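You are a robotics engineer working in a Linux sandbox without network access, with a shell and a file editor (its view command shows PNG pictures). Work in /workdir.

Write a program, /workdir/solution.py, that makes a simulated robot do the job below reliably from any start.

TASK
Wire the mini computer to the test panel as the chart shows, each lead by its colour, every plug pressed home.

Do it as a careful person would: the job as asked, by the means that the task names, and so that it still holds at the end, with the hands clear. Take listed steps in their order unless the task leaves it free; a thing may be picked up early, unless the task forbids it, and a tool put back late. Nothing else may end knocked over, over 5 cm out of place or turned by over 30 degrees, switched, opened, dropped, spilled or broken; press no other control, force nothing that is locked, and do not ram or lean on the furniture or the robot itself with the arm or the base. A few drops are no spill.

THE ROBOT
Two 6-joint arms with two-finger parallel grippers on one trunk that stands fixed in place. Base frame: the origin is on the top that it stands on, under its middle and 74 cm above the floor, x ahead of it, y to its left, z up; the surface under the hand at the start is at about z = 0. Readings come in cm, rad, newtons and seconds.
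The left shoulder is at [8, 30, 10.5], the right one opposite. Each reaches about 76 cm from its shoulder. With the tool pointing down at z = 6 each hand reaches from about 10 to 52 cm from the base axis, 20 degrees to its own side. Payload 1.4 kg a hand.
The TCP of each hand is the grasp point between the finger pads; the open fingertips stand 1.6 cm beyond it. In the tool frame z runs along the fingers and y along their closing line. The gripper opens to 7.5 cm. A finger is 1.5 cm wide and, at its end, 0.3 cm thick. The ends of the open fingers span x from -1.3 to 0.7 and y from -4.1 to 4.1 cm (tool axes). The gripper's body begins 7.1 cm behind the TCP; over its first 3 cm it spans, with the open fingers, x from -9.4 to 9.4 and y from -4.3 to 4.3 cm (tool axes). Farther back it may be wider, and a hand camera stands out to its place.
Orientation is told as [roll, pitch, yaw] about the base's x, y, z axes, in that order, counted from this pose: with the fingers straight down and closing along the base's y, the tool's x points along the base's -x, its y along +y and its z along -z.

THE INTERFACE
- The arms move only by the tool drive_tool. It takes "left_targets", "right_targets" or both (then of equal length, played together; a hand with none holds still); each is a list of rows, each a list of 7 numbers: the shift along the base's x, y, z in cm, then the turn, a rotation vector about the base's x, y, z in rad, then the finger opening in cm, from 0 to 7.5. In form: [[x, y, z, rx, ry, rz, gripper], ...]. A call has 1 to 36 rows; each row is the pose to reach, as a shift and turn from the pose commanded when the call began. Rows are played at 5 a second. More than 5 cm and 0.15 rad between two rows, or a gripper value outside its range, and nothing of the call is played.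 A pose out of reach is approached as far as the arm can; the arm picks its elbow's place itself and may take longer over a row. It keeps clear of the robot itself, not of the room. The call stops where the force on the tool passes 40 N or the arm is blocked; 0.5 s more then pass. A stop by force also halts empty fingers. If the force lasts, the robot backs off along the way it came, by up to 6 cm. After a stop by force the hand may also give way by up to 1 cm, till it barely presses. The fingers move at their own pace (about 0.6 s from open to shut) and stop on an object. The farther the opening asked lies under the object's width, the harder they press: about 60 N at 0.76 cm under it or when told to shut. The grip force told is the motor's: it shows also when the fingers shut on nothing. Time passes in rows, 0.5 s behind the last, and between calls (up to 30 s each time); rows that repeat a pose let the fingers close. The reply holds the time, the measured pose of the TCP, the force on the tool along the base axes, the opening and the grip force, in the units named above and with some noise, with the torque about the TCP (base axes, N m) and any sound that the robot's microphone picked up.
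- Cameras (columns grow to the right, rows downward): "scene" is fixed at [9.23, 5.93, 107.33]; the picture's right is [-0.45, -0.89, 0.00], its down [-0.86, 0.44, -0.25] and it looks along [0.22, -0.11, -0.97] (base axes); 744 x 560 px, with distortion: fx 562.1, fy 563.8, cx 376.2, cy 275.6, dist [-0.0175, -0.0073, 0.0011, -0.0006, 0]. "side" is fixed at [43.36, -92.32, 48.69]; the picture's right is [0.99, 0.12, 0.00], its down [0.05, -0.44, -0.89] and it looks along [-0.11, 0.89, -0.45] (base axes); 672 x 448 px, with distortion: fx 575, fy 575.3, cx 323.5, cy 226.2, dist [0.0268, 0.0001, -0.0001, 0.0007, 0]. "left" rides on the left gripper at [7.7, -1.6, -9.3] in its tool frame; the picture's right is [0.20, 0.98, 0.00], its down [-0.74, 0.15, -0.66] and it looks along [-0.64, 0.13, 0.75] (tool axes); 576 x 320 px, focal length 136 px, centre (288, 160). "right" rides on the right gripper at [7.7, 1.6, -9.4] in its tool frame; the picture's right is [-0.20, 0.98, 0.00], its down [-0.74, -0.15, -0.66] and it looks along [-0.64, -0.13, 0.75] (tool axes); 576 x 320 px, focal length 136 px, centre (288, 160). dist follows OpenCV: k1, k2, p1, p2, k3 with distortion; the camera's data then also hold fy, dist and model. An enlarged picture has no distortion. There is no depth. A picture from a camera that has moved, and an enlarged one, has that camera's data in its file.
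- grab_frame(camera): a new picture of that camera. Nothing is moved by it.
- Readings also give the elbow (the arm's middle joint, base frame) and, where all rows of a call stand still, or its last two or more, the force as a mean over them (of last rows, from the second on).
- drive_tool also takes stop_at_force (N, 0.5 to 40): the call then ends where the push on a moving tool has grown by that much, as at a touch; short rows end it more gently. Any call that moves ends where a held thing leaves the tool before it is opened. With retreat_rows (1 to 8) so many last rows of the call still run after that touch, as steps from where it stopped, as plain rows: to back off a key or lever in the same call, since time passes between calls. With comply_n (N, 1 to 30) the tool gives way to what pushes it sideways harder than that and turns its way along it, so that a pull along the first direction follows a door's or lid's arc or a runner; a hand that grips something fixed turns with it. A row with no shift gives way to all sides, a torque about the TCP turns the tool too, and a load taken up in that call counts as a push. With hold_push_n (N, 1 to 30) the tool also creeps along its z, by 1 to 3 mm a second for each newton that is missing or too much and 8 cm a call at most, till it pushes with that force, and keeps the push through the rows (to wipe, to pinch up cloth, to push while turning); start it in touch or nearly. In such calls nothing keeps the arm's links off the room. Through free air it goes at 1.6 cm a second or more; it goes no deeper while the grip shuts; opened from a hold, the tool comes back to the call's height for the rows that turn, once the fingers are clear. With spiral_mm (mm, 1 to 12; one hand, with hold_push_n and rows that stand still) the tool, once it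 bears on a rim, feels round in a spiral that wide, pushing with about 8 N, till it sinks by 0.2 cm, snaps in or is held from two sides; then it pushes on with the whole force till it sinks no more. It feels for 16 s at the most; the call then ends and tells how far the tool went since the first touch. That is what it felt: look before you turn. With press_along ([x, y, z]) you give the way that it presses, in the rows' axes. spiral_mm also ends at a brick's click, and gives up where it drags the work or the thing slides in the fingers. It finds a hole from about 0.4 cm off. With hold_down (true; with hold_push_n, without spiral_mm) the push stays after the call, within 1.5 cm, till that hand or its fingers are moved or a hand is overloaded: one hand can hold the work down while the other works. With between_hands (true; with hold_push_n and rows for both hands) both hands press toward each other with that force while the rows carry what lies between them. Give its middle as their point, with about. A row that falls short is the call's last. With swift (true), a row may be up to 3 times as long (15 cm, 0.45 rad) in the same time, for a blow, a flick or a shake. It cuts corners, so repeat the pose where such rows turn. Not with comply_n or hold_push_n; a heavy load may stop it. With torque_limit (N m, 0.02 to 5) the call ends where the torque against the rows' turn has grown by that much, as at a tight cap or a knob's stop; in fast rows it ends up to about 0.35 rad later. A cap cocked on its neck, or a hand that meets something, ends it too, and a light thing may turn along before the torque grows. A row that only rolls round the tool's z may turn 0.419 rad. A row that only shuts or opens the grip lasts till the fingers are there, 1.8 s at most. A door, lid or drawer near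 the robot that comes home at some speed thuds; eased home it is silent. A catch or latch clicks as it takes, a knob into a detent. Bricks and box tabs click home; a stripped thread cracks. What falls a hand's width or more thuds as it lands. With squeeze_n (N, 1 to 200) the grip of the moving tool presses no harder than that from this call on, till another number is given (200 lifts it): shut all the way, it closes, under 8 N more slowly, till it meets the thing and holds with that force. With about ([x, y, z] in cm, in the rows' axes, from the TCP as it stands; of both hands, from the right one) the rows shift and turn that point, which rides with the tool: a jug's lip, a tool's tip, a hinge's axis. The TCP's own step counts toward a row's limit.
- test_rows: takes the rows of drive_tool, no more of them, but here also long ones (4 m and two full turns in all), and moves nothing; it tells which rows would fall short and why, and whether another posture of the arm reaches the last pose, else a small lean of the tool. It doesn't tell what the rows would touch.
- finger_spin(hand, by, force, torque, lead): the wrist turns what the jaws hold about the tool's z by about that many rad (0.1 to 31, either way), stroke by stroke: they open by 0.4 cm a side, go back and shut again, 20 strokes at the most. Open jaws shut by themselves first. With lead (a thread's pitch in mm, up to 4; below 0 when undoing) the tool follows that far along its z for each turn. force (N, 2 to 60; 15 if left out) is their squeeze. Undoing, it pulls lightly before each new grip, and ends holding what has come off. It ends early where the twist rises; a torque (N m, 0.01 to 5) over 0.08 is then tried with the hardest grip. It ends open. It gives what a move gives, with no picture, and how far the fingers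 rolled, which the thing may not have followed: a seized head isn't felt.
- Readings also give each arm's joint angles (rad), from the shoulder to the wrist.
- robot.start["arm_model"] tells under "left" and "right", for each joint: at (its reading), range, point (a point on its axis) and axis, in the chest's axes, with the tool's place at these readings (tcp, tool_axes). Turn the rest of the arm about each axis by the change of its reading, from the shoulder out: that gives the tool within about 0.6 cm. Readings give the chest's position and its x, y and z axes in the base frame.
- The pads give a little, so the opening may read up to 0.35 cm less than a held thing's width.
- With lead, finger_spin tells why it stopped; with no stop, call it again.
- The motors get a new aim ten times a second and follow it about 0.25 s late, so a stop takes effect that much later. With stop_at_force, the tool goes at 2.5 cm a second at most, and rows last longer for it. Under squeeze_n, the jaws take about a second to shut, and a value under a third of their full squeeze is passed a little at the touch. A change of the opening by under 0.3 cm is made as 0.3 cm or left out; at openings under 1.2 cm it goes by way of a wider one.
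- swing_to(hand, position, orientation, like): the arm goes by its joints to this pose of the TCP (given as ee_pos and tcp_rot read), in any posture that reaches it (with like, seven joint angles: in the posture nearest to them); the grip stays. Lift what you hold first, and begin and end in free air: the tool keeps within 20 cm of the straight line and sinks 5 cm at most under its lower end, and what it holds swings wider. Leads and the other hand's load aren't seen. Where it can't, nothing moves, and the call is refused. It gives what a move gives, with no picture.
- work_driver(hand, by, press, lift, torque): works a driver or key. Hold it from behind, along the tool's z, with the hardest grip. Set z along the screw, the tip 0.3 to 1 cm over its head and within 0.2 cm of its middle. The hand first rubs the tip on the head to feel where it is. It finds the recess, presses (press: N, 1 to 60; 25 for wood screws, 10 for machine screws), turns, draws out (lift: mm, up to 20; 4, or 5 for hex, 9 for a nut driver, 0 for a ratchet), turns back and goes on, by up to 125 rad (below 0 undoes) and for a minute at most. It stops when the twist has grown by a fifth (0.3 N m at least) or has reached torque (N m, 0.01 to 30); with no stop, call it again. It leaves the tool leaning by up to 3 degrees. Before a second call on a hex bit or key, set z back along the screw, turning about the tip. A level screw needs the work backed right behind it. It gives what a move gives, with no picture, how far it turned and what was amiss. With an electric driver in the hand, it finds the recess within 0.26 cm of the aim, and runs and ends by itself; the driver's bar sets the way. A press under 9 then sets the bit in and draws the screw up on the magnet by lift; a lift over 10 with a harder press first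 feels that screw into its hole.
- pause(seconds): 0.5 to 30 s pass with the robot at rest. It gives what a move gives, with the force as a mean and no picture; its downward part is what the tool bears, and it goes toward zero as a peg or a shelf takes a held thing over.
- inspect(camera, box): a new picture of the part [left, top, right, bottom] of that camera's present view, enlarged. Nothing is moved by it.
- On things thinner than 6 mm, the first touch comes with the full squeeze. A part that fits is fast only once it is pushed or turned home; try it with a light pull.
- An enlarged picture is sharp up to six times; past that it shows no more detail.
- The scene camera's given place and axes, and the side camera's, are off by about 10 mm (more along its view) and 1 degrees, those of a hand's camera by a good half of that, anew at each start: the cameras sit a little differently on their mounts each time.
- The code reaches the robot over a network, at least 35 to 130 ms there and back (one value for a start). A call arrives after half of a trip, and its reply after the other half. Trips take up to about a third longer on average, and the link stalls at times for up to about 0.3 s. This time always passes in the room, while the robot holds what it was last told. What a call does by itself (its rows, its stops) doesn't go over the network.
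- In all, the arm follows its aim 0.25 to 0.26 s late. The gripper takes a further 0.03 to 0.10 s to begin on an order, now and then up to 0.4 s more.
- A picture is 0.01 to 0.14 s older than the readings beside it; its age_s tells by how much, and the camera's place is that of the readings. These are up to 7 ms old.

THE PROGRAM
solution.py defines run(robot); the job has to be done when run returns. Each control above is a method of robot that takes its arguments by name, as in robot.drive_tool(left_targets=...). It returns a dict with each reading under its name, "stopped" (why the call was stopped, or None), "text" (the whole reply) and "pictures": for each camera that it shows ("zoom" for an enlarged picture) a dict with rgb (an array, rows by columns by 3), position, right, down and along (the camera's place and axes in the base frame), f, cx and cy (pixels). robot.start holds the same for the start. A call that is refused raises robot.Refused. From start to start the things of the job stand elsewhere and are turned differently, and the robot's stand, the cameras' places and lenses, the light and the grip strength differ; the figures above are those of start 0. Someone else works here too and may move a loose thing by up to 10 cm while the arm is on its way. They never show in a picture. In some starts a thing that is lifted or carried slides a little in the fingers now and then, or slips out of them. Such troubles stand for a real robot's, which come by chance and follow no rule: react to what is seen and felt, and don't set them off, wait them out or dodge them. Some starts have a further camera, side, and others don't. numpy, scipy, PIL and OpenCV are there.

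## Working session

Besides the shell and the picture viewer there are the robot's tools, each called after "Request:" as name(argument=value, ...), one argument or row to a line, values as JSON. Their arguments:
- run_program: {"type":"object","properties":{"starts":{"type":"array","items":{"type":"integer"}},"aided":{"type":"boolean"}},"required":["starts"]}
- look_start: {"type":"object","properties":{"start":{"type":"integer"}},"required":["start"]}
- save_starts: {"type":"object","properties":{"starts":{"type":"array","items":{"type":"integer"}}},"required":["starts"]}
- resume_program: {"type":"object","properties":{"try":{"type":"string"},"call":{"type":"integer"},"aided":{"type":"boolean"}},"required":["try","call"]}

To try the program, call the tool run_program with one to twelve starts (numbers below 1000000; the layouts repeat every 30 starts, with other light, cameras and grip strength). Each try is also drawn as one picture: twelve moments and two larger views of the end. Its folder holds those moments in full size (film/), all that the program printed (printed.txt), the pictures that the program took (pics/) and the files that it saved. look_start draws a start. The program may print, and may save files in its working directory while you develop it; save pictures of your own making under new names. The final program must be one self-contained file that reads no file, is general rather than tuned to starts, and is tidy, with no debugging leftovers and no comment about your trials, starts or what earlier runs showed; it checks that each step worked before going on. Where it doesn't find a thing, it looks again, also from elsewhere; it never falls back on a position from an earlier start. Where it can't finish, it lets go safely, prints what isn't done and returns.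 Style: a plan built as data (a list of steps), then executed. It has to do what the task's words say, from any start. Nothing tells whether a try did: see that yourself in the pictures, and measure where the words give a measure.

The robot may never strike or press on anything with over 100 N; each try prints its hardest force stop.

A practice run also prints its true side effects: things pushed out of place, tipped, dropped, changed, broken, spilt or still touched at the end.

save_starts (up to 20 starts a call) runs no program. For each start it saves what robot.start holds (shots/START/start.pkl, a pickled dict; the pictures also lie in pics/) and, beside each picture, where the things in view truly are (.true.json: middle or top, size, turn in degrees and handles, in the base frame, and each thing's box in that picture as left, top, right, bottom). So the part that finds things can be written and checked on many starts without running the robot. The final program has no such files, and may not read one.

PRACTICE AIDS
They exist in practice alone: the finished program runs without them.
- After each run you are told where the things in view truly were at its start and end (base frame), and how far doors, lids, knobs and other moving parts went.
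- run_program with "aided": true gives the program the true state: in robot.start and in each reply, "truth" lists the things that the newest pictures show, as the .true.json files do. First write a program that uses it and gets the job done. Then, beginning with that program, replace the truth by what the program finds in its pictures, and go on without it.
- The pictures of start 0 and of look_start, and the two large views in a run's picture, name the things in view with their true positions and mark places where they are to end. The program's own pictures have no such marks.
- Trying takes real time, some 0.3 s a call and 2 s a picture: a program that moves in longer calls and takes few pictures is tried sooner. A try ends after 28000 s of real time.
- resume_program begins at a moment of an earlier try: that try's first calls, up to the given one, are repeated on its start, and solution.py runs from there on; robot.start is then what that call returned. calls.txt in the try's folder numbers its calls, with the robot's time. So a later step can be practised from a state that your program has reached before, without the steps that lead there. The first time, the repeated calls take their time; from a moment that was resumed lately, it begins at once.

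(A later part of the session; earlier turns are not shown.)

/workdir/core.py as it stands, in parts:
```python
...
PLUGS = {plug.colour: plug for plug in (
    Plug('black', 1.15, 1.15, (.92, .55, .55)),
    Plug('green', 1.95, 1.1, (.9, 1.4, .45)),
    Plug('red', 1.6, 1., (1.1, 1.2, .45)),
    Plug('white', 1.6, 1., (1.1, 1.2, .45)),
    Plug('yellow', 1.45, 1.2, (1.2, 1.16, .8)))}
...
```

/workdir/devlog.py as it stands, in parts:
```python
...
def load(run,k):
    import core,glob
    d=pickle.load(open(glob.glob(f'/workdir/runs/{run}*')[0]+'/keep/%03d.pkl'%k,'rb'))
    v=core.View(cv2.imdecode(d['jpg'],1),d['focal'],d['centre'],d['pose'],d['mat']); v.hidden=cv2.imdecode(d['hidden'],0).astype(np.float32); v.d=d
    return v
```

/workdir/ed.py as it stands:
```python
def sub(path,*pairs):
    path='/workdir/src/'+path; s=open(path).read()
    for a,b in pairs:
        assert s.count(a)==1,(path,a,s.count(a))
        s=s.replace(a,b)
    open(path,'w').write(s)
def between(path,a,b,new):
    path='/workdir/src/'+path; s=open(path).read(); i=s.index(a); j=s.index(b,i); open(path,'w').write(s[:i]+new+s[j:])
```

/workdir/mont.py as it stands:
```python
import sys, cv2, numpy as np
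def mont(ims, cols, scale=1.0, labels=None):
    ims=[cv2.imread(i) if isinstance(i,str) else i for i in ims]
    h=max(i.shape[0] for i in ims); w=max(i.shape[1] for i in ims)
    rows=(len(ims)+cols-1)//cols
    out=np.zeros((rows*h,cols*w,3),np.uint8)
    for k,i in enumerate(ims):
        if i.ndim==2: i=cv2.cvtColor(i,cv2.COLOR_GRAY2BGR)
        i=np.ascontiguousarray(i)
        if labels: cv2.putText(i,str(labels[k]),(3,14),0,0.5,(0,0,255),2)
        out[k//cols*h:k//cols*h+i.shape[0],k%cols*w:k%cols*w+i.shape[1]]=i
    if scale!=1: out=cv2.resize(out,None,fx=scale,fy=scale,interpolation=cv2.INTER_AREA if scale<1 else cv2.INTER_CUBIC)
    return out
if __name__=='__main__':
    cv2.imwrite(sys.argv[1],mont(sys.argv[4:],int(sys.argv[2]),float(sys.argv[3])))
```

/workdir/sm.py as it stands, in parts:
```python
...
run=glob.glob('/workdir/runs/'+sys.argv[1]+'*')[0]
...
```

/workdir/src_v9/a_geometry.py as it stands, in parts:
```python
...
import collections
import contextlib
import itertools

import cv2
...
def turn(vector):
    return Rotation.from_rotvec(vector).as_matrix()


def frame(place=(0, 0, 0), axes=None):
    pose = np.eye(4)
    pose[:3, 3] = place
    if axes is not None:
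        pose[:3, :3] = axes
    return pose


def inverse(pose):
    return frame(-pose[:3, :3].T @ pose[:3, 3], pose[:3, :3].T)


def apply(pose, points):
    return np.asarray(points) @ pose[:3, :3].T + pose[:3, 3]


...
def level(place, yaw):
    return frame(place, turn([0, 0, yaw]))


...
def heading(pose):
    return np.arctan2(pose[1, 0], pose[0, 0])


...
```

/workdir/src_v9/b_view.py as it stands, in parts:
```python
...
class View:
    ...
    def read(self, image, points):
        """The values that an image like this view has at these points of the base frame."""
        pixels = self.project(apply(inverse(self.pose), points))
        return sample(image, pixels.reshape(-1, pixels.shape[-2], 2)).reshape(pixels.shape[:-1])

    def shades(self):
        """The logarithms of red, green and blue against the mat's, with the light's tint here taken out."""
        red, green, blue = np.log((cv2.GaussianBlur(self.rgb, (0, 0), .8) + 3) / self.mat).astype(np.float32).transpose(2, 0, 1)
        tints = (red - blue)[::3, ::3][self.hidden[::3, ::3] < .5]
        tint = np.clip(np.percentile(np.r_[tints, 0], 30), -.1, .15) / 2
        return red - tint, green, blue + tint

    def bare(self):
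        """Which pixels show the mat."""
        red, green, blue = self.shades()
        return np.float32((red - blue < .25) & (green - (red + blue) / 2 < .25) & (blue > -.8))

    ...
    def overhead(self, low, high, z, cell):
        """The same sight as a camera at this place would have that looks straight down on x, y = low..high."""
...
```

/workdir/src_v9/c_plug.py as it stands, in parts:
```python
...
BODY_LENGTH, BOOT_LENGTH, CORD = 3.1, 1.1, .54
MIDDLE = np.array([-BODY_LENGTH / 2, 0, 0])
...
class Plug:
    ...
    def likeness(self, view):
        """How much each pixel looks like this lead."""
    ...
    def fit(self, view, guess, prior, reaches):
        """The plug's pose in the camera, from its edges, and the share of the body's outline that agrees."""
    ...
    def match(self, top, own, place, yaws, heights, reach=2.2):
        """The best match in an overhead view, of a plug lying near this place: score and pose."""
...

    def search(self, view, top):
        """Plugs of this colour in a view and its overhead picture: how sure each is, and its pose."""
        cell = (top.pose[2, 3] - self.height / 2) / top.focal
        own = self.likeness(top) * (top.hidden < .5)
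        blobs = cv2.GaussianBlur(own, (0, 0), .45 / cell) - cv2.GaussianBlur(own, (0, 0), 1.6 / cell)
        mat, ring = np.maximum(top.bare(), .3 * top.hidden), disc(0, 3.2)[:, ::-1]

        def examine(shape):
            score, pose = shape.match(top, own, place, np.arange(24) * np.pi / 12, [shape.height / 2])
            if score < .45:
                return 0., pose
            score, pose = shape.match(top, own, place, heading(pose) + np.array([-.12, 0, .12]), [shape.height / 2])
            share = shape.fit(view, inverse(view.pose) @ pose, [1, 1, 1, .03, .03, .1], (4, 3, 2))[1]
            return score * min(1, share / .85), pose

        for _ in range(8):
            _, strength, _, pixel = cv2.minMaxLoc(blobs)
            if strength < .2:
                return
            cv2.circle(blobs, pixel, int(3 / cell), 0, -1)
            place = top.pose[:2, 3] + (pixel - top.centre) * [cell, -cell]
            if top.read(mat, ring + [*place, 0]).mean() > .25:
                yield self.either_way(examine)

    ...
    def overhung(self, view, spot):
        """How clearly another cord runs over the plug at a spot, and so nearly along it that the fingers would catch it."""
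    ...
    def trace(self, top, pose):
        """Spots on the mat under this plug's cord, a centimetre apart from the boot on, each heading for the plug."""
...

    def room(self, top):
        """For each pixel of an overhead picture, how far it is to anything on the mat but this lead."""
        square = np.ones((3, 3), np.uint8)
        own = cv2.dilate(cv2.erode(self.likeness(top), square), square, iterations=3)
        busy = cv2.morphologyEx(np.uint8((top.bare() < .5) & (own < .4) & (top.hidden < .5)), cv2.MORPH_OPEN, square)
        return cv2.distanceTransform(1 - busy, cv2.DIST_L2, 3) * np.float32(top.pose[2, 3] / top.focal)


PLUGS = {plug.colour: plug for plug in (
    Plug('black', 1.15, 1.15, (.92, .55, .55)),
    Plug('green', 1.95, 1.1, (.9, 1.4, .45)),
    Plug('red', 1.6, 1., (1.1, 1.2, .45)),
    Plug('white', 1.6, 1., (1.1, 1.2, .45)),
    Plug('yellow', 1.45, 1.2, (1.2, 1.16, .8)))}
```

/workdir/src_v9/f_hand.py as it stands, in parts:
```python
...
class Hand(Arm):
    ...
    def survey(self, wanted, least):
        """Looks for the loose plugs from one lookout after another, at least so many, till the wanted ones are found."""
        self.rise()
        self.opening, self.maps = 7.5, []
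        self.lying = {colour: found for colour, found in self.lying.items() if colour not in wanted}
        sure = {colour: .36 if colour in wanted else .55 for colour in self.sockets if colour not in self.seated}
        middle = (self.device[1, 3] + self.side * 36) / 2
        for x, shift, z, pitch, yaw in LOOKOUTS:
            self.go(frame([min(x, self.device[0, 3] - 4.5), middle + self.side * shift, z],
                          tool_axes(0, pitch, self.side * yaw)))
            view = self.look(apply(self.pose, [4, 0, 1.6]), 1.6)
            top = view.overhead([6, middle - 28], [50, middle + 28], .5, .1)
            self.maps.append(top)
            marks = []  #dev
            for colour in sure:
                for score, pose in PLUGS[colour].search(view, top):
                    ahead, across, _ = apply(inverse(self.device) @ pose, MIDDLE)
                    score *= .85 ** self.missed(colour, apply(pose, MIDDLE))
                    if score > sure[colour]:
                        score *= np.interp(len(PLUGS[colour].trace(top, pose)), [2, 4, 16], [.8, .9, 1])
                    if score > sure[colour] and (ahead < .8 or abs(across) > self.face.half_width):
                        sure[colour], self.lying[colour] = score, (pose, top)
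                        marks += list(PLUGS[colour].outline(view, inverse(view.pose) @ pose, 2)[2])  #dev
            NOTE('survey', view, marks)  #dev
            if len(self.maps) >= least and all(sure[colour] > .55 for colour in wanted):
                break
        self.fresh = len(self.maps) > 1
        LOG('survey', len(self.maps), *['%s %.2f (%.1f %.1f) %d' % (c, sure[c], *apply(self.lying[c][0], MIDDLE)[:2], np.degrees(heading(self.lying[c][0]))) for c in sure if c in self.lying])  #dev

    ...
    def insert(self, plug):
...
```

```bash
cd /workdir; cat > /tmp/s2.py <<'E'
import pickle,subprocess
rows=pickle.load(open('/tmp/cordrows.pkl','rb'))
sel=[r for r in sorted(rows) if r[0]>-.275 or r[0]<-.5]
fs=[f'runs/{r[1]}/notes/{r[5][0]:03d}.jpg' for r in sel]
for r in sel: print(r[:6],end=' ')
subprocess.run(['python3','mont.py','v/a.png','5','0.5']+fs)
E
python3 /tmp/s2.py; python3 sm.py 048_start119 | cut -c1-330;  python3 sm.py 048_start114 | cut -c1-330 | tail -12;  python3 sm.py 048_start121 | cut -c1-330 | head -12
```

```text
(-0.54, '039_start62', 'yellow', 1, 4.267, (18, 16)) (-0.54, '046_start102', 'yellow', 3, 2.478, (119, 110)) (-0.54, '046_start103', 'green', 9, 1.663, (6, 9)) (-0.54, '046_start103', 'green', 11, 1.799, (11, 13)) (-0.54, '048_start117', 'black', 3, 0.382, (36, 37)) (-0.54, '048_start117', 'black', 5, 1.793, (41, 41)) (-0.54, '048_start118', 'white', 27, 2.861, (39, 34)) (-0.27, '046_start103', 'green', 1, 1.416, (18, 19)) (-0.27, '046_start104', 'black', 6, 1.351, (128, 117)) (-0.26, '037_start62', 'yellow', 12, 2.035, (139, 119)) (-0.26, '046_start62', 'yellow', 2, 1.693, (142, 128)) (-0.26, '046_start92', 'yellow', 2, 1.533, (55, 54)) (-0.26, '048_start117', 'green', 23, 2.284, (109, 96)) (-0.25, '048_start114', 'yellow', 1, 1.066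, (109, 99)) (-0.25, '048_start118', 'white', 1, 1.163, (598, 541)) (-0.25, '048_start119', 'green', 3, 1.226, (154, 134)) (-0.25, '048_start119', 'green', 8, 0.833, (146, 127)) (-0.24, '046_start103', 'yellow', 3, 1.84, (98, 86)) (-0.23, '046_start62', 'yellow', 4, 1.981, (99, 98)) (-0.23, '048_start118', 'yellow', 5, 2.097, (648, 576)) (-0.2, '048_start116', 'yellow', 8, 1.921, (93, 84)) (-0.18, '037_start62', 'yellow', 4, 1.986, (167, 140)) (-0.14, '048_start119', 'green', 23, 1.465, (114, 98)) S2 
32 R green(room): 0.80(38.3 -35.7)-90 | SHIFT i14 r2.8 n4 | !! the lead is out of reach there n5 | S2 0.71(38.3 -35.6)-90 
47 R green(room): 0.71(38.3 -35.6)-90 | SHIFT i0 r1.8 n8 | HIGH 0.39 | grip -1.95 n10 | !! the fingers did not close on the lead alone n10 | S2 0.65(40.0 -35.7)-81 
73 R green(room): 0.65(40.0 -35.7)-81 | SHIFT i12 r1.9 n13 | !! the lead is out of reach there n14 | S2 0.64(40.0 -35.6)-81 
89 R black: 0.57(37.3 -27.0)-90 | SHIFT i0 r1.6 n17 | grip 0.04 n19 | bed(28 -26)-77 c-2.1 | S1 0.75(27.3 -27.5)-83 | grip -0.06 n22 | DONE | S2 
159 R green: 0.64(40.1 -35.6)-75 | SHIFT i17 r2.8 n28 | HIGH 0.468 | grip -0.28 n30 | bed(28 -34)-77 c-1.9 | S1 0.78(34.7 -25.4)-51 | !! the lead is out of reach there n32 
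193 R green: 0.78(34.7 -25.4)-51 | S2 0.65(34.6 -25.5)-51 | SHIFT i4 r1.9 n36 | HIGH 0.572 | grip -0.28 n38 | bed(28 -34)-77 c-0.7 | S1 0.69(29.4 -33.3)-83 | grip -0.06 n41 | DONE | S2 
272 R white: 0.81(31.0 -43.0)-96 | grip -0.12 n49 | DONE | S2 
315 R red: 0.82(11.4 -40.3)-90 | !! the lead is out of reach n55 
315 R red: 0.82(11.4 -40.3)-90 | S2 0.70(11.5 -40.3)-90 | SHIFT i0 r2.5 n58 | STOP unreach | !! the lead is out of reach there n59 | S2 0.61(11.4 -40.3)-90 
332 R yellow: 0.78(23.0 -33.8)-90 | grip -0.12 n63 | DONE | S2 
374 R red: 0.60(11.4 -40.4)-90 | SHIFT i0 r2.4 n69 | STOP unreach | !! the lead is out of reach there n70 
380 R red: 0.60(11.4 -40.4)-90 | S8 0.53(12.5 -40.7)-90 | SHIFT i18 r4.0 n79 | STOP unreach | HIGH 0.537 | grip -0.33 n81 | bed(24 -40)-92 c-2.5 | S2 0.84(15.4 -29.3)-120 | SHIFT i1 r5.7 n84 | HIGH 0.407 | grip -0.28 n86 | bed(24 -42)-92 c-1.8 | S1 0.87(25.0 -42.2)-90 | grip -0.12 n89 | DONE | S5 0.85(12.9 20.4)105 
506 L green(room): 0.66(42.1 29.7)81 | SHIFT i0 r1.4 n104 | !! the lead is not where it was n106 | S5 0.61(42.1 29.6)81 
531 L green(room): 0.61(42.1 29.6)81 | SHIFT i23 r1.5 n112 | HIGH 0.39 | grip -0.14 n114 | bed(33 30)92 c-2.4 | S8 
582 L yellow(room): 0.84(27.4 18.3)81 | SHIFT i0 r2.9 n123 | grip -0.09 n125 | bed(32 17)63 c-2.0 | S8 0.84(31.7 16.3)59 
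627 L green(room): 0.67(41.1 16.3)83 | SHIFT i16 r1.4 n134 | !! the lead is not where it was n135 | S8 0.65(41.1 16.3)83 
662 L green(room): 0.65(41.1 16.3)83 | SHIFT i8 r0.8 n144 | HIGH 0.401 | grip -0.25 n146 | bed(34 30)92 c-1.9 | S5 0.80(39.2 26.2)59 
707 L green(room): 0.80(39.2 26.2)59 | SHIFT i3 r1.2 n152 | grip -0.25 n154 | bed(27 33)63 c-2.3 | S8 0.81(26.9 28.4)59 
761 L black: 0.78(37.3 33.6)59 | HIGH 0.328 | grip -0.06 n165 | DONE | S2 
814 L yellow: 0.79(33.2 17.4)59 | grip -0.1 n172 | DONE | S2 
861 L green: 0.75(28.5 28.4)59 | grip -0.04 n179 | DONE | S2 
904 L white: 0.82(29.3 30.6)75 | grip -0.12 n187 | DONE | S2 
952 L red: 0.84(13.7 21.3)105 | SHIFT i1 r5.7 n193 | grip -0.3 n195 | bed(23 23)63 c-1.3 | S2 0.86(22.5 24.1)81 | grip -0.12 n199 | DONE | check white 1.0 -0.221 -8.423 
1031 R white(reseat): | RESEAT white True
292 R yellow: 0.76(21.1 -40.4)-90 | grip -0.11 n47 | DONE | S2 0.81(22.5 20.0)89 
339 L green(room): 0.81(34.8 24.3)105 | SHIFT i0 r2.2 n59 | grip -0.06 n61 | bed(31 32)92 c-2.8 | S2 0.82(31.3 32.1)89 
370 L green: 0.82(31.3 32.1)89 | grip -0.06 n65 | DONE | S2 
414 L white: 0.82(28.5 22.4)89 | grip -0.13 n73 | DONE | S2 
460 L yellow: 0.83(22.4 19.9)89 | !! another cord hangs over the plug n80 
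469 L yellow: 0.83(22.4 19.9)89 | S2 0.71(22.4 19.9)89 | SHIFT i5 r1.1 n83 | HIGH 0.354 | grip -0.3 n85 | bed(30 21)34 c1.9 | S1 0.75(25.1 21.8)81 | !! another cord hangs over the plug n88 | S2 0.74(25.0 21.6)81 
516 L red: 0.84(16.7 19.5)89 | SHIFT i0 r2.3 n91 | grip -0.1 n93 | bed(31 26)77 c-2.2 | S1 0.88(30.7 24.5)75 | grip -0.1 n96 | DONE | S2 
584 L yellow: 0.73(24.9 21.4)83 | SHIFT i0 r2.4 n102 | !! another cord hangs over the plug n104 
593 L yellow: 0.73(24.9 21.4)83 | S2 0.61(24.8 21.4)83 | SHIFT i1 r1.1 n107 | grip -0.25 n109 | bed(21 19)49 c-1.2 | S2 0.84(20.3 20.0)66 | grip -0.33 n114 | ONSIDE | bed(29 23)63 c3.0 | S2 0.78(29.8 21.2)68 | !! another cord hangs over the plug n118 | S2 0.67(29.8 21.3)68 
671 L yellow: 0.67(29.8 21.3)68 | SHIFT i5 r1.8 n121 | HIGH 0.525 | grip -0.36 n123 | bed(26 21)63 c4.0 | S2 0.82(24.3 19.3)66 | HIGH 0.38 | grip -0.13 n127 | DONE | S2 
742 L black: 0.63(26.3 27.3)59 | grip -0.05 n134 | felt -0.334 | DONE 
789 L green(reseat): | RESEAT green True
S2 
32 R green(room): 0.79(31.2 -32.4)-81 | SHIFT i0 r2.4 n4 | grip -0.02 n6 | bed(28 -34)-92 c-2.2 | S2 0.78(26.9 -34.6)-90 
59 R black(room): 0.71(25.4 -27.5)-96 | SHIFT i0 r1.7 n9 | grip -0.03 n11 | bed(31 -34)-92 c-0.9 | S2 0.71(30.6 -34.7)-90 
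86 R white: 0.83(36.0 -40.2)-90 | !! the lead is out of reach there n14 
94 R white: 0.83(36.0 -40.2)-90 | S2 0.71(36.0 -40.1)-90 | SHIFT i1 r4.3 n18 | grip -0.33 n20 | bed(34 -40)-92 c-2.7 | S1 0.83(34.2 -40.5)-83 | grip -0.1 n24 | felt -0.238 | DONE | S2 
176 R black: 0.71(30.6 -34.7)-90 | grip -0.07 n32 | felt -0.281 | DONE | S2 
232 R green: 0.81(27.0 -34.9)-90 | grip -0.06 n40 | DONE | S2 
277 R red: 0.77(11.3 -36.4)-96 | !! the lead is out of reach n46 
277 R red: 0.77(11.3 -36.4)-96 | S2 0.66(11.2 -36.5)-96 | !! the lead is out of reach n49 | S2 0.56(11.2 -36.5)-96 
285 R yellow: 0.80(20.0 -34.3)-90 | SHIFT i0 r2.5 n52 | grip -0.09 n54 | bed(23 -32)-92 c-3.2 | S2 0.79(23.3 -33.0)-90 | grip -0.09 n58 | DONE | S2 
357 R red: 0.56(11.3 -36.4)-96 | !! the lead is out of reach n64 
357 R red: 0.56(11.3 -36.4)-96 | S8 0.51(11.2 -37.6)-96 | SHIFT i15 r4.5 n73 | HIGH 0.76 | HIGH 0.74 | grip -0.3 n76 | bed(25 -40)-92 c-2.3 | S2 0.85(15.9 -29.9)-135 | SHIFT i2 r4.8 n79 | grip -0.33 n81 | bed(25 -40)-92 c-1.2 | S1 0.84(25.4 -39.9)-90 | grip -0.1 n84 | DONE | check black 0.885 -0.175 1.152 | S2 0.88(16.7 22.5)96 
```

View /workdir/v/a.png

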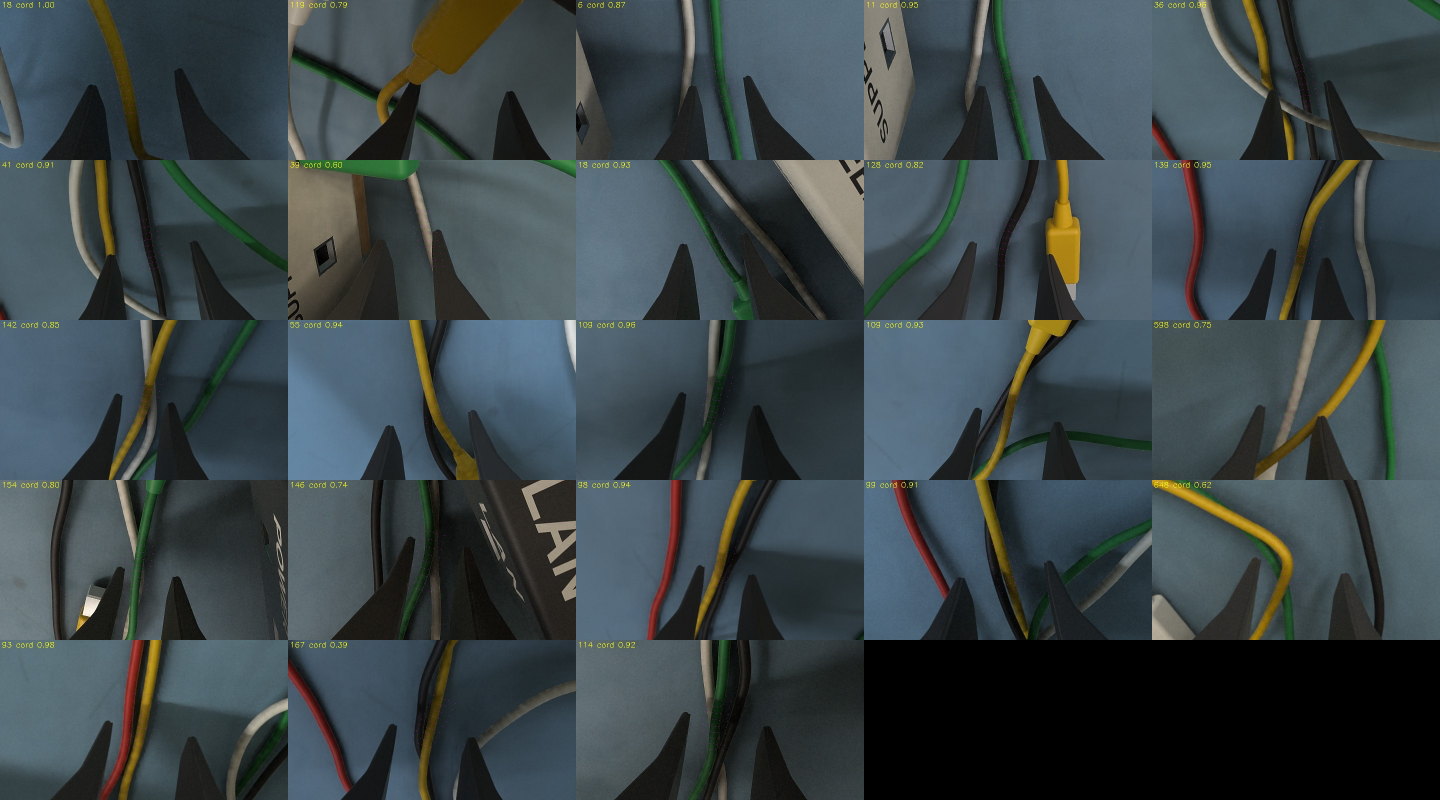

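```bash
cd /workdir; cat t28.py; cat t30.py | head -40; cat ed.py; cat build.py; cat xp_roll.py; grep -n "shades()" src/*.py
```

```text
import glob,re,sys,numpy as np,cv2,pickle
import core,devlog
from core import *
def cases(pattern):
    for run in sorted(sum([glob.glob('runs/'+p) for p in pattern],[])):
        try: L=open(run+'/out.txt').read().split('\n')
        except: continue
        seated={'left':set(),'right':set()}; name=None; note=None
        for i,l in enumerate(L):
            if l.startswith('STEP'):
                name=l.split()[1]; m=re.search(r'(black|green|red|white|yellow)',l); col=m and m[1]
            if l.startswith('DONE'): seated[name].add(l.split()[1])
            m=re.search(r'note (\d+) (plug|cord) .*keep (\d+)',l)
            if m: note=m
            if l.startswith('lying') or l.startswith('cord '):
                v=[float(x) for x in re.findall(r'-?\d+\.?\d*',l)]
                if v[0]>.34 and note and seated[name]-{col}:
                    spot=frame(v[1:4],Rotation.from_euler('xyz',v[4:7],True).as_matrix())
                    yield run[5:],int(note[3]),int(note[1]),col,l.startswith('cord'),spot,sorted(seated[name]-{col})
def crossing(view,spot,by_cord,colour,plug,front,top,half):
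    pts=np.array([[x,y,z] for x in (-1.,front) for y in (-half,half) for z in (.5,top)])
    mask=np.zeros(view.hidden.shape,np.uint8)
    poly=hull(view,apply(inverse(view.pose)@spot,pts))[1]
    cv2.fillConvexPoly(mask,np.round(poly).astype(np.int32),1)
    like=PLUGS[colour].likeness(view)
    px=view.focal/np.linalg.norm(view.pose[:3,3]-spot[:3,3])
    k=max(2,int(.2*px))
    m=cv2.morphologyEx(np.uint8((like>.5)&(view.hidden<.5)),cv2.MORPH_OPEN,np.ones((k,k),np.uint8))
    m-=cv2.morphologyEx(m,cv2.MORPH_OPEN,np.ones((int(1.*px),)*2,np.uint8))
    n,lab,st,_=cv2.connectedComponentsWithStats(m)
    long=np.hypot(st[:,2],st[:,3])>3*px; long[0]=False
    return (long[lab]&(mask>0)).sum()/px**2,poly
if __name__=='__main__':
    out=[];n=0;import collections;cnt=collections.Counter()
    for run,keep,note,col,by_cord,spot,seated in cases(['029*','030*','037*']):
        cnt[run,col]+=1
        if cnt[run,col]>14: continue
        view=devlog.load(run,keep)
        if view.focal<600: continue
        n+=1
        r={c:crossing(view,spot,by_cord,c,PLUGS[col],1.,3.,.8) for c in seated}
        c=max(r,key=lambda c:r[c][0])
        if r[c][0]>.03:
            im=view.rgb[...,::-1].astype(np.uint8).copy(); cv2.polylines(im,[np.round(r[c][1]).astype(np.int32)],True,(255,0,255),2)
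            cv2.putText(im,'%s %d %s %.2f'%(run,note,c,r[c][0]),(3,28),0,1,(0,255,255),2); out.append(cv2.resize(im,None,fx=.45,fy=.45,interpolation=cv2.INTER_AREA))
    print(n,len(out))
    out=out[:42]; out+=[0*out[0]]*(-len(out)%6)
    cv2.imwrite('v/a.png',np.vstack([np.hstack(out[i:i+6]) for i in range(0,len(out),6)]))
import sys; sys.path.insert(0,'/workdir')
from t28 import *
P=PLUGS['black']
def spots(run,notes):
    L=open(glob.glob('runs/'+run+'*')[0]+'/out.txt').read().split('\n'); prev=None
    for i,l in enumerate(L):
        m=re.search(r'note (\d+) plug .*keep (\d+)',l)
        if m: note=m
        if l.startswith('lying'):
            v=[float(x) for x in re.findall(r'-?\d+\.?\d*',l)]
            if int(note[1]) in notes: yield int(note[2]),prev
            prev=frame(v[1:4],Rotation.from_euler('xyz',v[4:7],True).as_matrix())
ims=[]
for keep,spot in spots('046_start104',(111,131,140,161)):
    view=devlog.load('046_start104',keep)
    sure,pose=P.refind(view,spot,1.4)
    print(keep,round(sure,2),P.raw[1:])
    res=[]
    for roll in (0,.4,-.4,.75):
        for pitch in (0,.15,.3,.45,.6):
            for prior in ([.005,.003,.003],[.005,.1,.05],[.4,.1,.05]):
                g=P.tilted(view,pose,roll,pitch)
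                p,s=P.fit(view,inverse(view.pose)@g,[1,1,*prior,.1],(8,6,4,3,2,2))
                res.append((round(s,2),roll,pitch,prior[0],prior[1],view.pose@p))
    res.sort(key=lambda r:-r[0])
    for r in res[:3]: print('  ',r[:5],round(P.lowest(r[5]),2),Rotation.from_matrix(r[5][:3,:3]).as_euler('xyz',True))
    print('   firm',[r[:3] for r in res if r[4]==.003][:2])
    P.note(view,inverse(view.pose)@res[0][5],res[0][0]); ims.append(cv2.resize(devlog.S['notes'][-1][60:300,170:410],None,fx=1.5,fy=1.5))
cv2.imwrite('v/a.png',np.hstack(ims))
def sub(path,*pairs):
    path='/workdir/src/'+path; s=open(path).read()
    for a,b in pairs:
        assert s.count(a)==1,(path,a,s.count(a))
        s=s.replace(a,b)
    open(path,'w').write(s)
def between(path,a,b,new):
    path='/workdir/src/'+path; s=open(path).read(); i=s.index(a); j=s.index(b,i); open(path,'w').write(s[:i]+new+s[j:])
import glob,sys,re
src=''.join(open(f).read() for f in sorted(glob.glob('/workdir/src/*.py')))
open('/workdir/core.py','w').write(src.replace('import cv2\n','import cv2\nfrom devlog import LOG, CLOCK, NOTE, KEEP, TRUTH, begin  #dev\n',1))
final=''.join(l for l in src.splitlines(True) if not l.rstrip().endswith('#dev'))
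final=re.sub(r'\n\n\n(?=    )','\n\n',final); final=re.sub(r'\n{4,}','\n\n\n',final)
open('/workdir/final.py','w').write(final)
import sys; sys.path.insert(0,'/workdir')
from xp import *
def run(robot):
    H=setup(robot,62,['black','green','white'])
    plug=PLUGS['yellow']
    truth(H)
    for k in range(5):
        try:
            H.survey(['yellow'],2)
            ok=H.pick(plug)
            LOG('TEST pick',ok,H.gap)
            if ok: H.insert(plug); break
            if H.fresh: H.shift(plug)
        except Setback as s:
            LOG('SETBACK',s); H.recover()
        truth(H)
src/b_view.py:36:        red, green, blue = self.shades()
src/c_plug.py:33:        red, green, blue = view.shades()
src/c_plug.py:54:        red, _, blue = view.shades()
```

```bash
cd /workdir; sed -n 1,45p src/b_view.py; cat xp.py; cat > /tmp/s3.py <<'E'
import sys; sys.path.insert(0,'/workdir')
from t28 import *
def looks(pattern):
    for run in sorted(sum([glob.glob('runs/'+p) for p in pattern],[])):
        L=open(run+'/out.txt').read().split('\n'); note=None
        seated={'left':set(),'right':set()}
        for i,l in enumerate(L):
            if l.startswith('STEP'): name=l.split()[1]
            if l.startswith('DONE'): seated[name].add(l.split()[1])
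            m=re.search(r'note (\d+) plug (\w+) .*keep (\d+)',l)
            if m: note=m
            if l.startswith('lying'):
                v=[float(x) for x in re.findall(r'-?\d+\.?\d*',l)]
                if v[0]>.34: yield run[5:],int(note[3]),int(note[1]),note[2],frame(v[1:4],Rotation.from_euler('xyz',v[4:7],True).as_matrix()),set(seated[name])
if __name__=='__main__':
    res=[]
    for run,keep,note,col,spot,seated in looks(['047*','048*']):
        view=devlog.load(run,keep)
        if view.focal<600: continue
        res.append((round(float(PLUGS[col].overhung(view,spot)),2),run,note,keep,col,len(seated)))
    res.sort(reverse=True); print(len(res)); print(res[:24])
    import subprocess
    subprocess.run(['python3','mont.py','v/a.png','6','0.42']+[f'runs/{r[1]}/notes/{r[2]:03d}.jpg' for r in res[:24]])
E
time python3 /tmp/s3.py
```

```text
# ---------------------------------------------------------------- pictures and silhouettes

class View:
    """A picture, its camera's pose and the pixels that the fingers hide."""

    def __init__(self, rgb, focal, centre, pose, mat=None):
        self.rgb = np.asarray(rgb, np.float32)
        self.focal, self.centre, self.pose, self.mat = focal, np.asarray(centre, float), pose, mat
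        self.height, self.width = self.rgb.shape[:2]
        self.hidden = np.zeros((self.height, self.width), np.float32)
        self.matrix = np.array([[focal, 0, centre[0]], [0, focal, centre[1]], [0, 0, 1]])

    def project(self, points):
        return self.focal * points[..., :2] / np.maximum(points[..., 2:], .1) + self.centre

    def clear(self, pixels):
        within = ((pixels > 3) & (pixels < [self.width - 4, self.height - 4])).all(1)
        return within & (sample(self.hidden, pixels[None])[0] < .5)

    def read(self, image, points):
        """The values that an image like this view has at these points of the base frame."""
        pixels = self.project(apply(inverse(self.pose), points))
        return sample(image, pixels.reshape(-1, pixels.shape[-2], 2)).reshape(pixels.shape[:-1])

    def shades(self):
        """The logarithms of red, green and blue against the mat's, with the light's tint here taken out."""
        red, green, blue = np.log((cv2.GaussianBlur(self.rgb, (0, 0), .8) + 3) / self.mat).astype(np.float32).transpose(2, 0, 1)
        tints = (red - blue)[::3, ::3][self.hidden[::3, ::3] < .5]
        tint = np.clip(np.percentile(np.r_[tints, 0], 30), -.1, .15) / 2
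        return red - tint, green, blue + tint

    def bare(self):
        """Which pixels show the mat."""
        red, green, blue = self.shades()
        return np.float32((red - blue < .25) & (green - (red + blue) / 2 < .25) & (blue > -.8))

    def warp(self, homography, size):
        flags = cv2.INTER_LINEAR | cv2.WARP_INVERSE_MAP
        return (cv2.warpPerspective(self.rgb, homography, size, flags=flags, borderMode=cv2.BORDER_REPLICATE),
                cv2.warpPerspective(self.hidden, homography, size, flags=flags, borderValue=1))

    def overhead(self, low, high, z, cell):
        """The same sight as a camera at this place would have that looks straight down on x, y = low..high."""
import sys,pickle; sys.path.insert(0,'/workdir')
from core import *
class Proxy:
    def __init__(s,robot,n):
        s.r=robot; st=pickle.load(open(f'/workdir/shots/{n}/start.pkl','rb'))
        s.start0=st; s.start=st
    def __getattr__(s,k): return getattr(s.r,k)
def setup(robot,n,seated,name='right'):
    begin()
    P=Proxy(robot,n)
    hands=[Hand(P,nm,face,{c:s[e] for c,s in CHART.items()}) for e,(nm,face) in enumerate([('left',COMPUTER),('right',PANEL)])]
    hands[0].other,hands[1].other=hands[::-1]
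    r=robot.pause(seconds=.5)
    for h in hands: h.take(r); h.aim=h.pose; h.adrift=True
    H=hands[name=='right']
    H.go(raised(H.pose,.1))
    H.calibrate(); H.find_device()
    H.other.device=frame([0,-H.side*45,0])@H.device
    if name=='right': H.other.seated=set(CHART)
    H.seated=set(seated)
    return H
def truth(H,colour='yellow'):
    r=H.robot.grab_frame(camera='scene')
    for t in r.get('truth') or []:
        if t['name']==colour+' lead plug' and t['centre'][1]*H.side>0: LOG('TRUTH',t)
def snap(H,words,zoom=4.):
    v=H.look(apply(H.pose,[0,0,1]),zoom); NOTE(words,v,[])
def watch(robot,hands,colours=('yellow',),camera='scene'):
    last=[None]
    def tr():
        r=robot.grab_frame(camera=camera)
        s=' '.join('%s%s y%d t%s'%(t['name'][0],t['centre'],t['yaw'],t.get('tilt')) for t in r.get('truth') or [] if t['name'].endswith('lead plug') and t['name'].split()[0] in colours)
        if s!=last[0]: LOG('TRUTH',s)
        last[0]=s
    for H in hands:
        def play(*a,_p=H.play,**k):
            out=_p(*a,**k); tr(); return out
        H.play=play
    return tr
def roll_path(H,base,hold,way):
    j,m=H.chain.posture(base@hold); out=[]
    if m>.1 or not H.chain.reaches(base@hold,.05): return out
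    for r in np.arange(0,1.55,.1):
        tool=base@frame(axes=turn([way*r,0,0]))@hold
        j,m=H.chain.backward(tool,j)
        if m>.3 or np.linalg.norm((apply(tool,[0,0,-12])-H.chain.points[0])[:2])<15.5: break
        out.append(j)
    return out
def roll_test(H,way,height=9,final=.5):
    plug,hold=H.load
    here=H.pose@inverse(hold)
    bases=[level([H.device[0,3]-b,here[1,3]+dy,height],H.side*h) for b in (7,9,11) for dy in (0,-4,4,-8,8) for h in (-.4,0,.4,.8,1.2)]
    base=max(bases,key=lambda b: len(roll_path(H,b,hold,way))-.1*np.linalg.norm((b-here)[:2,3]))
    js=roll_path(H,base,hold,way)
    LOG('TEST',way,len(js),base[:3,3],heading(base))
    H.withdraw(); H.go(base@hold)
    H.play(js+js[-1:]*3); snap(H,'far',2.)
    k=int(final*10)
    H.play(js[k:][::-1])
    tool=frame([0,0,.6+.9-height])@base@frame(axes=turn([way*final,0,0]))@hold
    j,m=H.chain.backward(tool,js[k]); LOG('TEST down',m)
    H.play([j,j],2.); H.let_go(1.6)
    j,m=H.chain.backward(above(tool,5),j); H.play([j]); H.rise(); snap(H,'after',3.)
def roll_series(H,ways):
    plug=PLUGS['yellow']
    for way in ways:
        try:
            H.survey(['yellow'],1)
            spot=H.locate(plug)[0]@plug.underside
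            grasps=[pinch(plug.width,l,s) for l in (.46,.3,.1) for s in (0,.15,-.15)]
            g=H.choose(spot,plug.width,grasps)
            if g is None: H.shift(plug); continue
            spot=H.seize(plug,spot,False,g,grasps)
            LOG('TEST gap',H.gap,'FLAT' if H.gap>1.25 else 'SIDE')
            if way: roll_test(H,way)
        except Setback as s:
            LOG('SETBACK',s); H.recover()
        truth(H)
263
[(0.94, '048_start120', 16, 18, 'black', 0), (0.9, '048_start114', 12, 14, 'black', 0), (0.82, '048_start116', 100, 88, 'yellow', 1), (0.81, '048_start113', 200, 180, 'red', 3), (0.8, '048_start115', 68, 61, 'white', 0), (0.78, '048_start118', 638, 567, 'white', 3), (0.73, '048_start118', 586, 531, 'yellow', 1), (0.73, '048_start116', 112, 98, 'yellow', 1), (0.72, '048_start118', 627, 560, 'white', 3), (0.67, '048_start109', 97, 90, 'red', 4), (0.66, '048_start121', 126, 114, 'red', 4), (0.66, '048_start118', 633, 564, 'white', 3), (0.66, '048_start117', 143, 128, 'red', 4), (0.66, '048_start115', 99, 91, 'yellow', 2), (0.65, '048_start113', 48, 48, 'yellow', 4), (0.65, '048_start110', 41, 42, 'yellow', 3), (0.65, '047_start108', 52, 51, 'yellow', 4), (0.64, '048_start118', 715, 629, 'yellow', 5), (0.64, '048_start118', 680, 598, 'white', 4), (0.64, '048_start116', 47, 47, 'yellow', 3), (0.62, '047_start122', 34, 36, 'yellow', 3), (0.62, '047_start102', 96, 88, 'red', 3), (0.62, '047_start102', 61, 56, 'yellow', 0), (0.61, '048_start118', 615, 549, 'black', 2)]
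real	0m6.654s
user	0m5.995s
sys	0m0.837s
```

View /workdir/v/a.png

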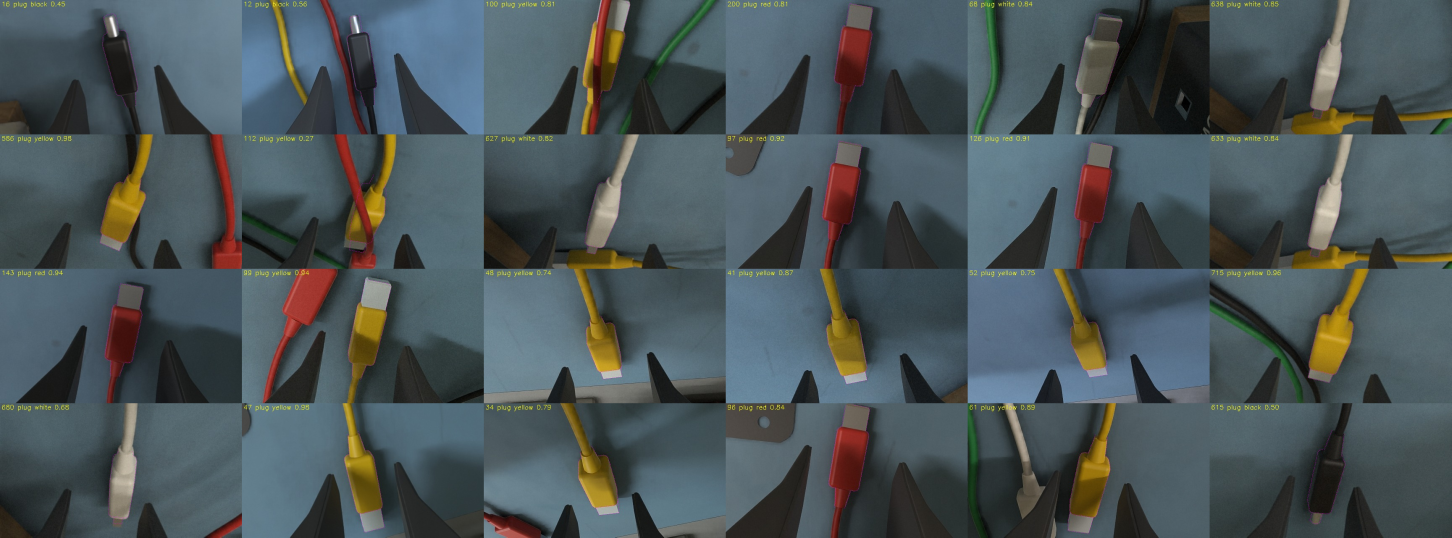

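```bash
cd /workdir; cp core.py core_old.py; cat > /tmp/e.py <<'E'
from ed import *
sub('a_geometry.py',('import contextlib\n','import contextlib\nimport functools\n'))
sub('b_view.py',('    def shades(self):','    @functools.cached_property\n    def shades(self):'),('self.shades()','self.shades'))
sub('c_plug.py',('red, green, blue = view.shades()','red, green, blue = view.shades'),('red, _, blue = view.shades()','red, _, blue = view.shades'),
('''            score, pose = shape.match(top, own, place, np.arange(24) * np.pi / 12, [shape.height / 2])
            if score < .45:
                return 0., pose
            score, pose = shape.match(top, own, place, heading(pose) + np.array([-.12, 0, .12]), [shape.height / 2])
            share = shape.fit(view, inverse(view.pose) @ pose, [1, 1, 1, .03, .03, .1], (4, 3, 2))[1]
            return score * min(1, share / .85), pose
''','''            score, pose = shape.match(top, own, place, np.arange(24) * np.pi / 12, [shape.height / 2])
            if score < .45:
                return 0., pose
            return max((weigh(shape, heading(pose) + flip) for flip in (0, np.pi)), key=lambda finding: finding[0])
'''),
('''        def examine(shape):
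            score, pose = shape.match(top, own, place, np.arange(24)''','''        def weigh(shape, yaw):
            score, pose = shape.match(top, own, place, yaw + np.array([-.12, 0, .12]), [shape.height / 2])
            share = shape.fit(view, inverse(view.pose) @ pose, [1, 1, 1, .03, .03, .1], (4, 3, 2))[1]
            cord = np.interp(len(self.trace(top, pose)), [2, 4, 16], [.8, .9, 1])
            return score * min(1, share / .85) * cord * (.9 if np.sin(yaw) * side < -.5 else 1), pose

        def examine(shape):
            score, pose = shape.match(top, own, place, np.arange(24)'''),
('''    def search(self, view, top):
        """Plugs of this colour in a view and its overhead picture: how sure each is, and its pose."""''',
'''    def search(self, view, top, side):
        """Plugs of this colour in a view and its overhead picture: how sure each is, and its pose.

        A plug is about as wide at both ends; its cord tells its rear, which is mostly towards the middle of the bench.
        """'''),
)
between('c_plug.py','    def room(self, top):','PLUGS = ','''    def room(self, top):
        """For each pixel of an overhead picture, how far it is to anything on the mat but this lead."""
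        square, own = np.ones((3, 3), np.uint8), self.likeness(top)
        fringe = cv2.dilate(cv2.erode(own, square), square, iterations=3)
        others = np.max([plug.likeness(top) for plug in PLUGS.values() if plug is not self], 0)
        busy = (top.bare() < .5) & (fringe < .4) | (others - own > .4)
        busy = cv2.morphologyEx(np.uint8(busy & (top.hidden < .5)), cv2.MORPH_OPEN, square)
        return cv2.distanceTransform(1 - busy, cv2.DIST_L2, 3) * np.float32(top.pose[2, 3] / top.focal)

    def rests_on(self, other, view, pose):
        """The share of the other plug's top that this lead covers."""
        grid = np.array([[x, y * (other.width - .5), other.height / 2]
                         for x in np.linspace(-2.8, -.3, 9) for y in np.linspace(-.5, .5, 7)])
        return (view.read(self.likeness(view) - other.likeness(view) - view.hidden, apply(pose, grid)) > .4).mean()

    def stretches(self, top):
        """Spots under pieces of this cord that have bare mat on both sides, wherever an overhead picture shows them."""
        cell = (top.pose[2, 3] - CORD / 2) / top.focal
        own, mat = self.likeness(top) * (top.hidden < .5), top.bare() * (top.hidden < .5)
        rows, columns = np.nonzero(cv2.blur(own, (3, 3))[::2, ::2] > .5)
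        places = top.pose[:2, 3] + (2 * np.c_[columns, rows] - top.centre) * [cell, -cell]
        if not len(places):
            return []
        yaws, strip = np.arange(18) * np.pi / 18, np.array([[x, y, CORD / 2] for y in (0, -.8, .8) for x in np.linspace(-1.5, 1.5, 7)])
        scores = []
        for yaw in yaws:
            points = np.c_[places, 0 * rows][:30000, None] + strip @ turn([0, 0, yaw]).T
            scores.append(top.read(own, points[:, :7]).mean(1) + top.read(mat, points[:, 7:]).mean(1) - 1)
        scores, spots = np.array(scores), []
        while scores.max() > .6:
            yaw, i = np.unravel_index(scores.argmax(), scores.shape)
            spots.append(level([*places[i], 0], yaws[yaw]))
            scores[:, np.linalg.norm(places[:30000] - places[i], axis=1) < 2] = 0
        return spots


''')
sub('f_hand.py',('PLUGS[colour].search(view, top):','PLUGS[colour].search(view, top, self.side):'),
('''                    if score > sure[colour]:
                        score *= np.interp(len(PLUGS[colour].trace(top, pose)), [2, 4, 16], [.8, .9, 1])
''',''))
E
PYTHONPATH=. python3 /tmp/e.py && python3 build.py
cat > t31.py <<'E'
import sys; sys.path.insert(0,'/workdir')
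import glob,re,pickle,time,numpy as np,cv2
import core,core_old,devlog
from core import *
def surveys(run):
    L=open(glob.glob('runs/'+run+'*')[0]+'/out.txt').read().split('\n'); dev={}; name=None; ks=[]
    for i,l in enumerate(L):
        if l.startswith('STEP'): name=l.split()[1]
        if l.startswith('face '): dev[name]=[float(x) for x in re.findall(r'-?\d+\.?\d*',l.split(']')[1])][:3]
        m=re.search(r'note (\d+) survey keep (\d+)',l)
        if m: ks.append((int(m[1]),int(m[2])))
        if l.startswith('survey '):
            yield name,dev[name],ks,re.findall(r'(\w+) ([\d.]+) \(([-\d.]+) ([-\d.]+)\) (-?\d+)',l); ks=[]
def top_of(view,name,dev):
    side=1 if name=='left' else -1; middle=(dev[1]+side*36)/2
    return view.overhead([6,middle-28],[50,middle+28],.5,.1)
if __name__=='__main__':
    out=[]
    for run in sys.argv[2:]:
        n=0
        for name,dev,ks,found in surveys(run):
            if len(ks)>3: ks=ks[:3]
            n+=len(ks)
            if n>46: break
            side=1 if name=='left' else -1
            best={}
            for note,k in ks:
                view=devlog.load(run,k); top=top_of(view,name,dev)
                for c,*_ in found:
                    for s,p in PLUGS[c].search(view,top,side):
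                        if s>best.get(c,(.36,))[0] and (apply(p,MIDDLE)[0]<dev[0]+.8): best[c]=(s,p,top,note,k)
            for c,s,x,y,h in found:
                if c in best:
                    s2,p,top,note,k=best[c]
                    cover=max((round(float(PLUGS[o].rests_on(PLUGS[c],top,p)),2),o) for o in PLUGS if o!=c)
                    out.append((run,note,k,c,float(s),float(x),float(y),int(h),round(float(s2),2),*np.round(apply(p,MIDDLE)[:2],1).tolist(),int(np.degrees(heading(p))),cover,p,name,dev))
                else: out.append((run,ks[0][0],ks[0][1],c,float(s),float(x),float(y),int(h),0,0,0,0,(0,''),None,name,dev))
    pickle.dump(out,open(sys.argv[1],'wb'))
E
export OMP_NUM_THREADS=1 OPENBLAS_NUM_THREADS=1; time (python3 t31.py /tmp/r1.pkl 048_start109 048_start110 048_start111 048_start113 048_start114 048_start115 047_start92 047_start102 047_start104 & python3 t31.py /tmp/r2.pkl 048_start116 048_start117 048_start118 048_start119 048_start120 048_start121 047_start107 047_start108 047_start122; wait)
```

```text
real	5m45.185s
user	11m16.800s
sys	0m0.848s
```

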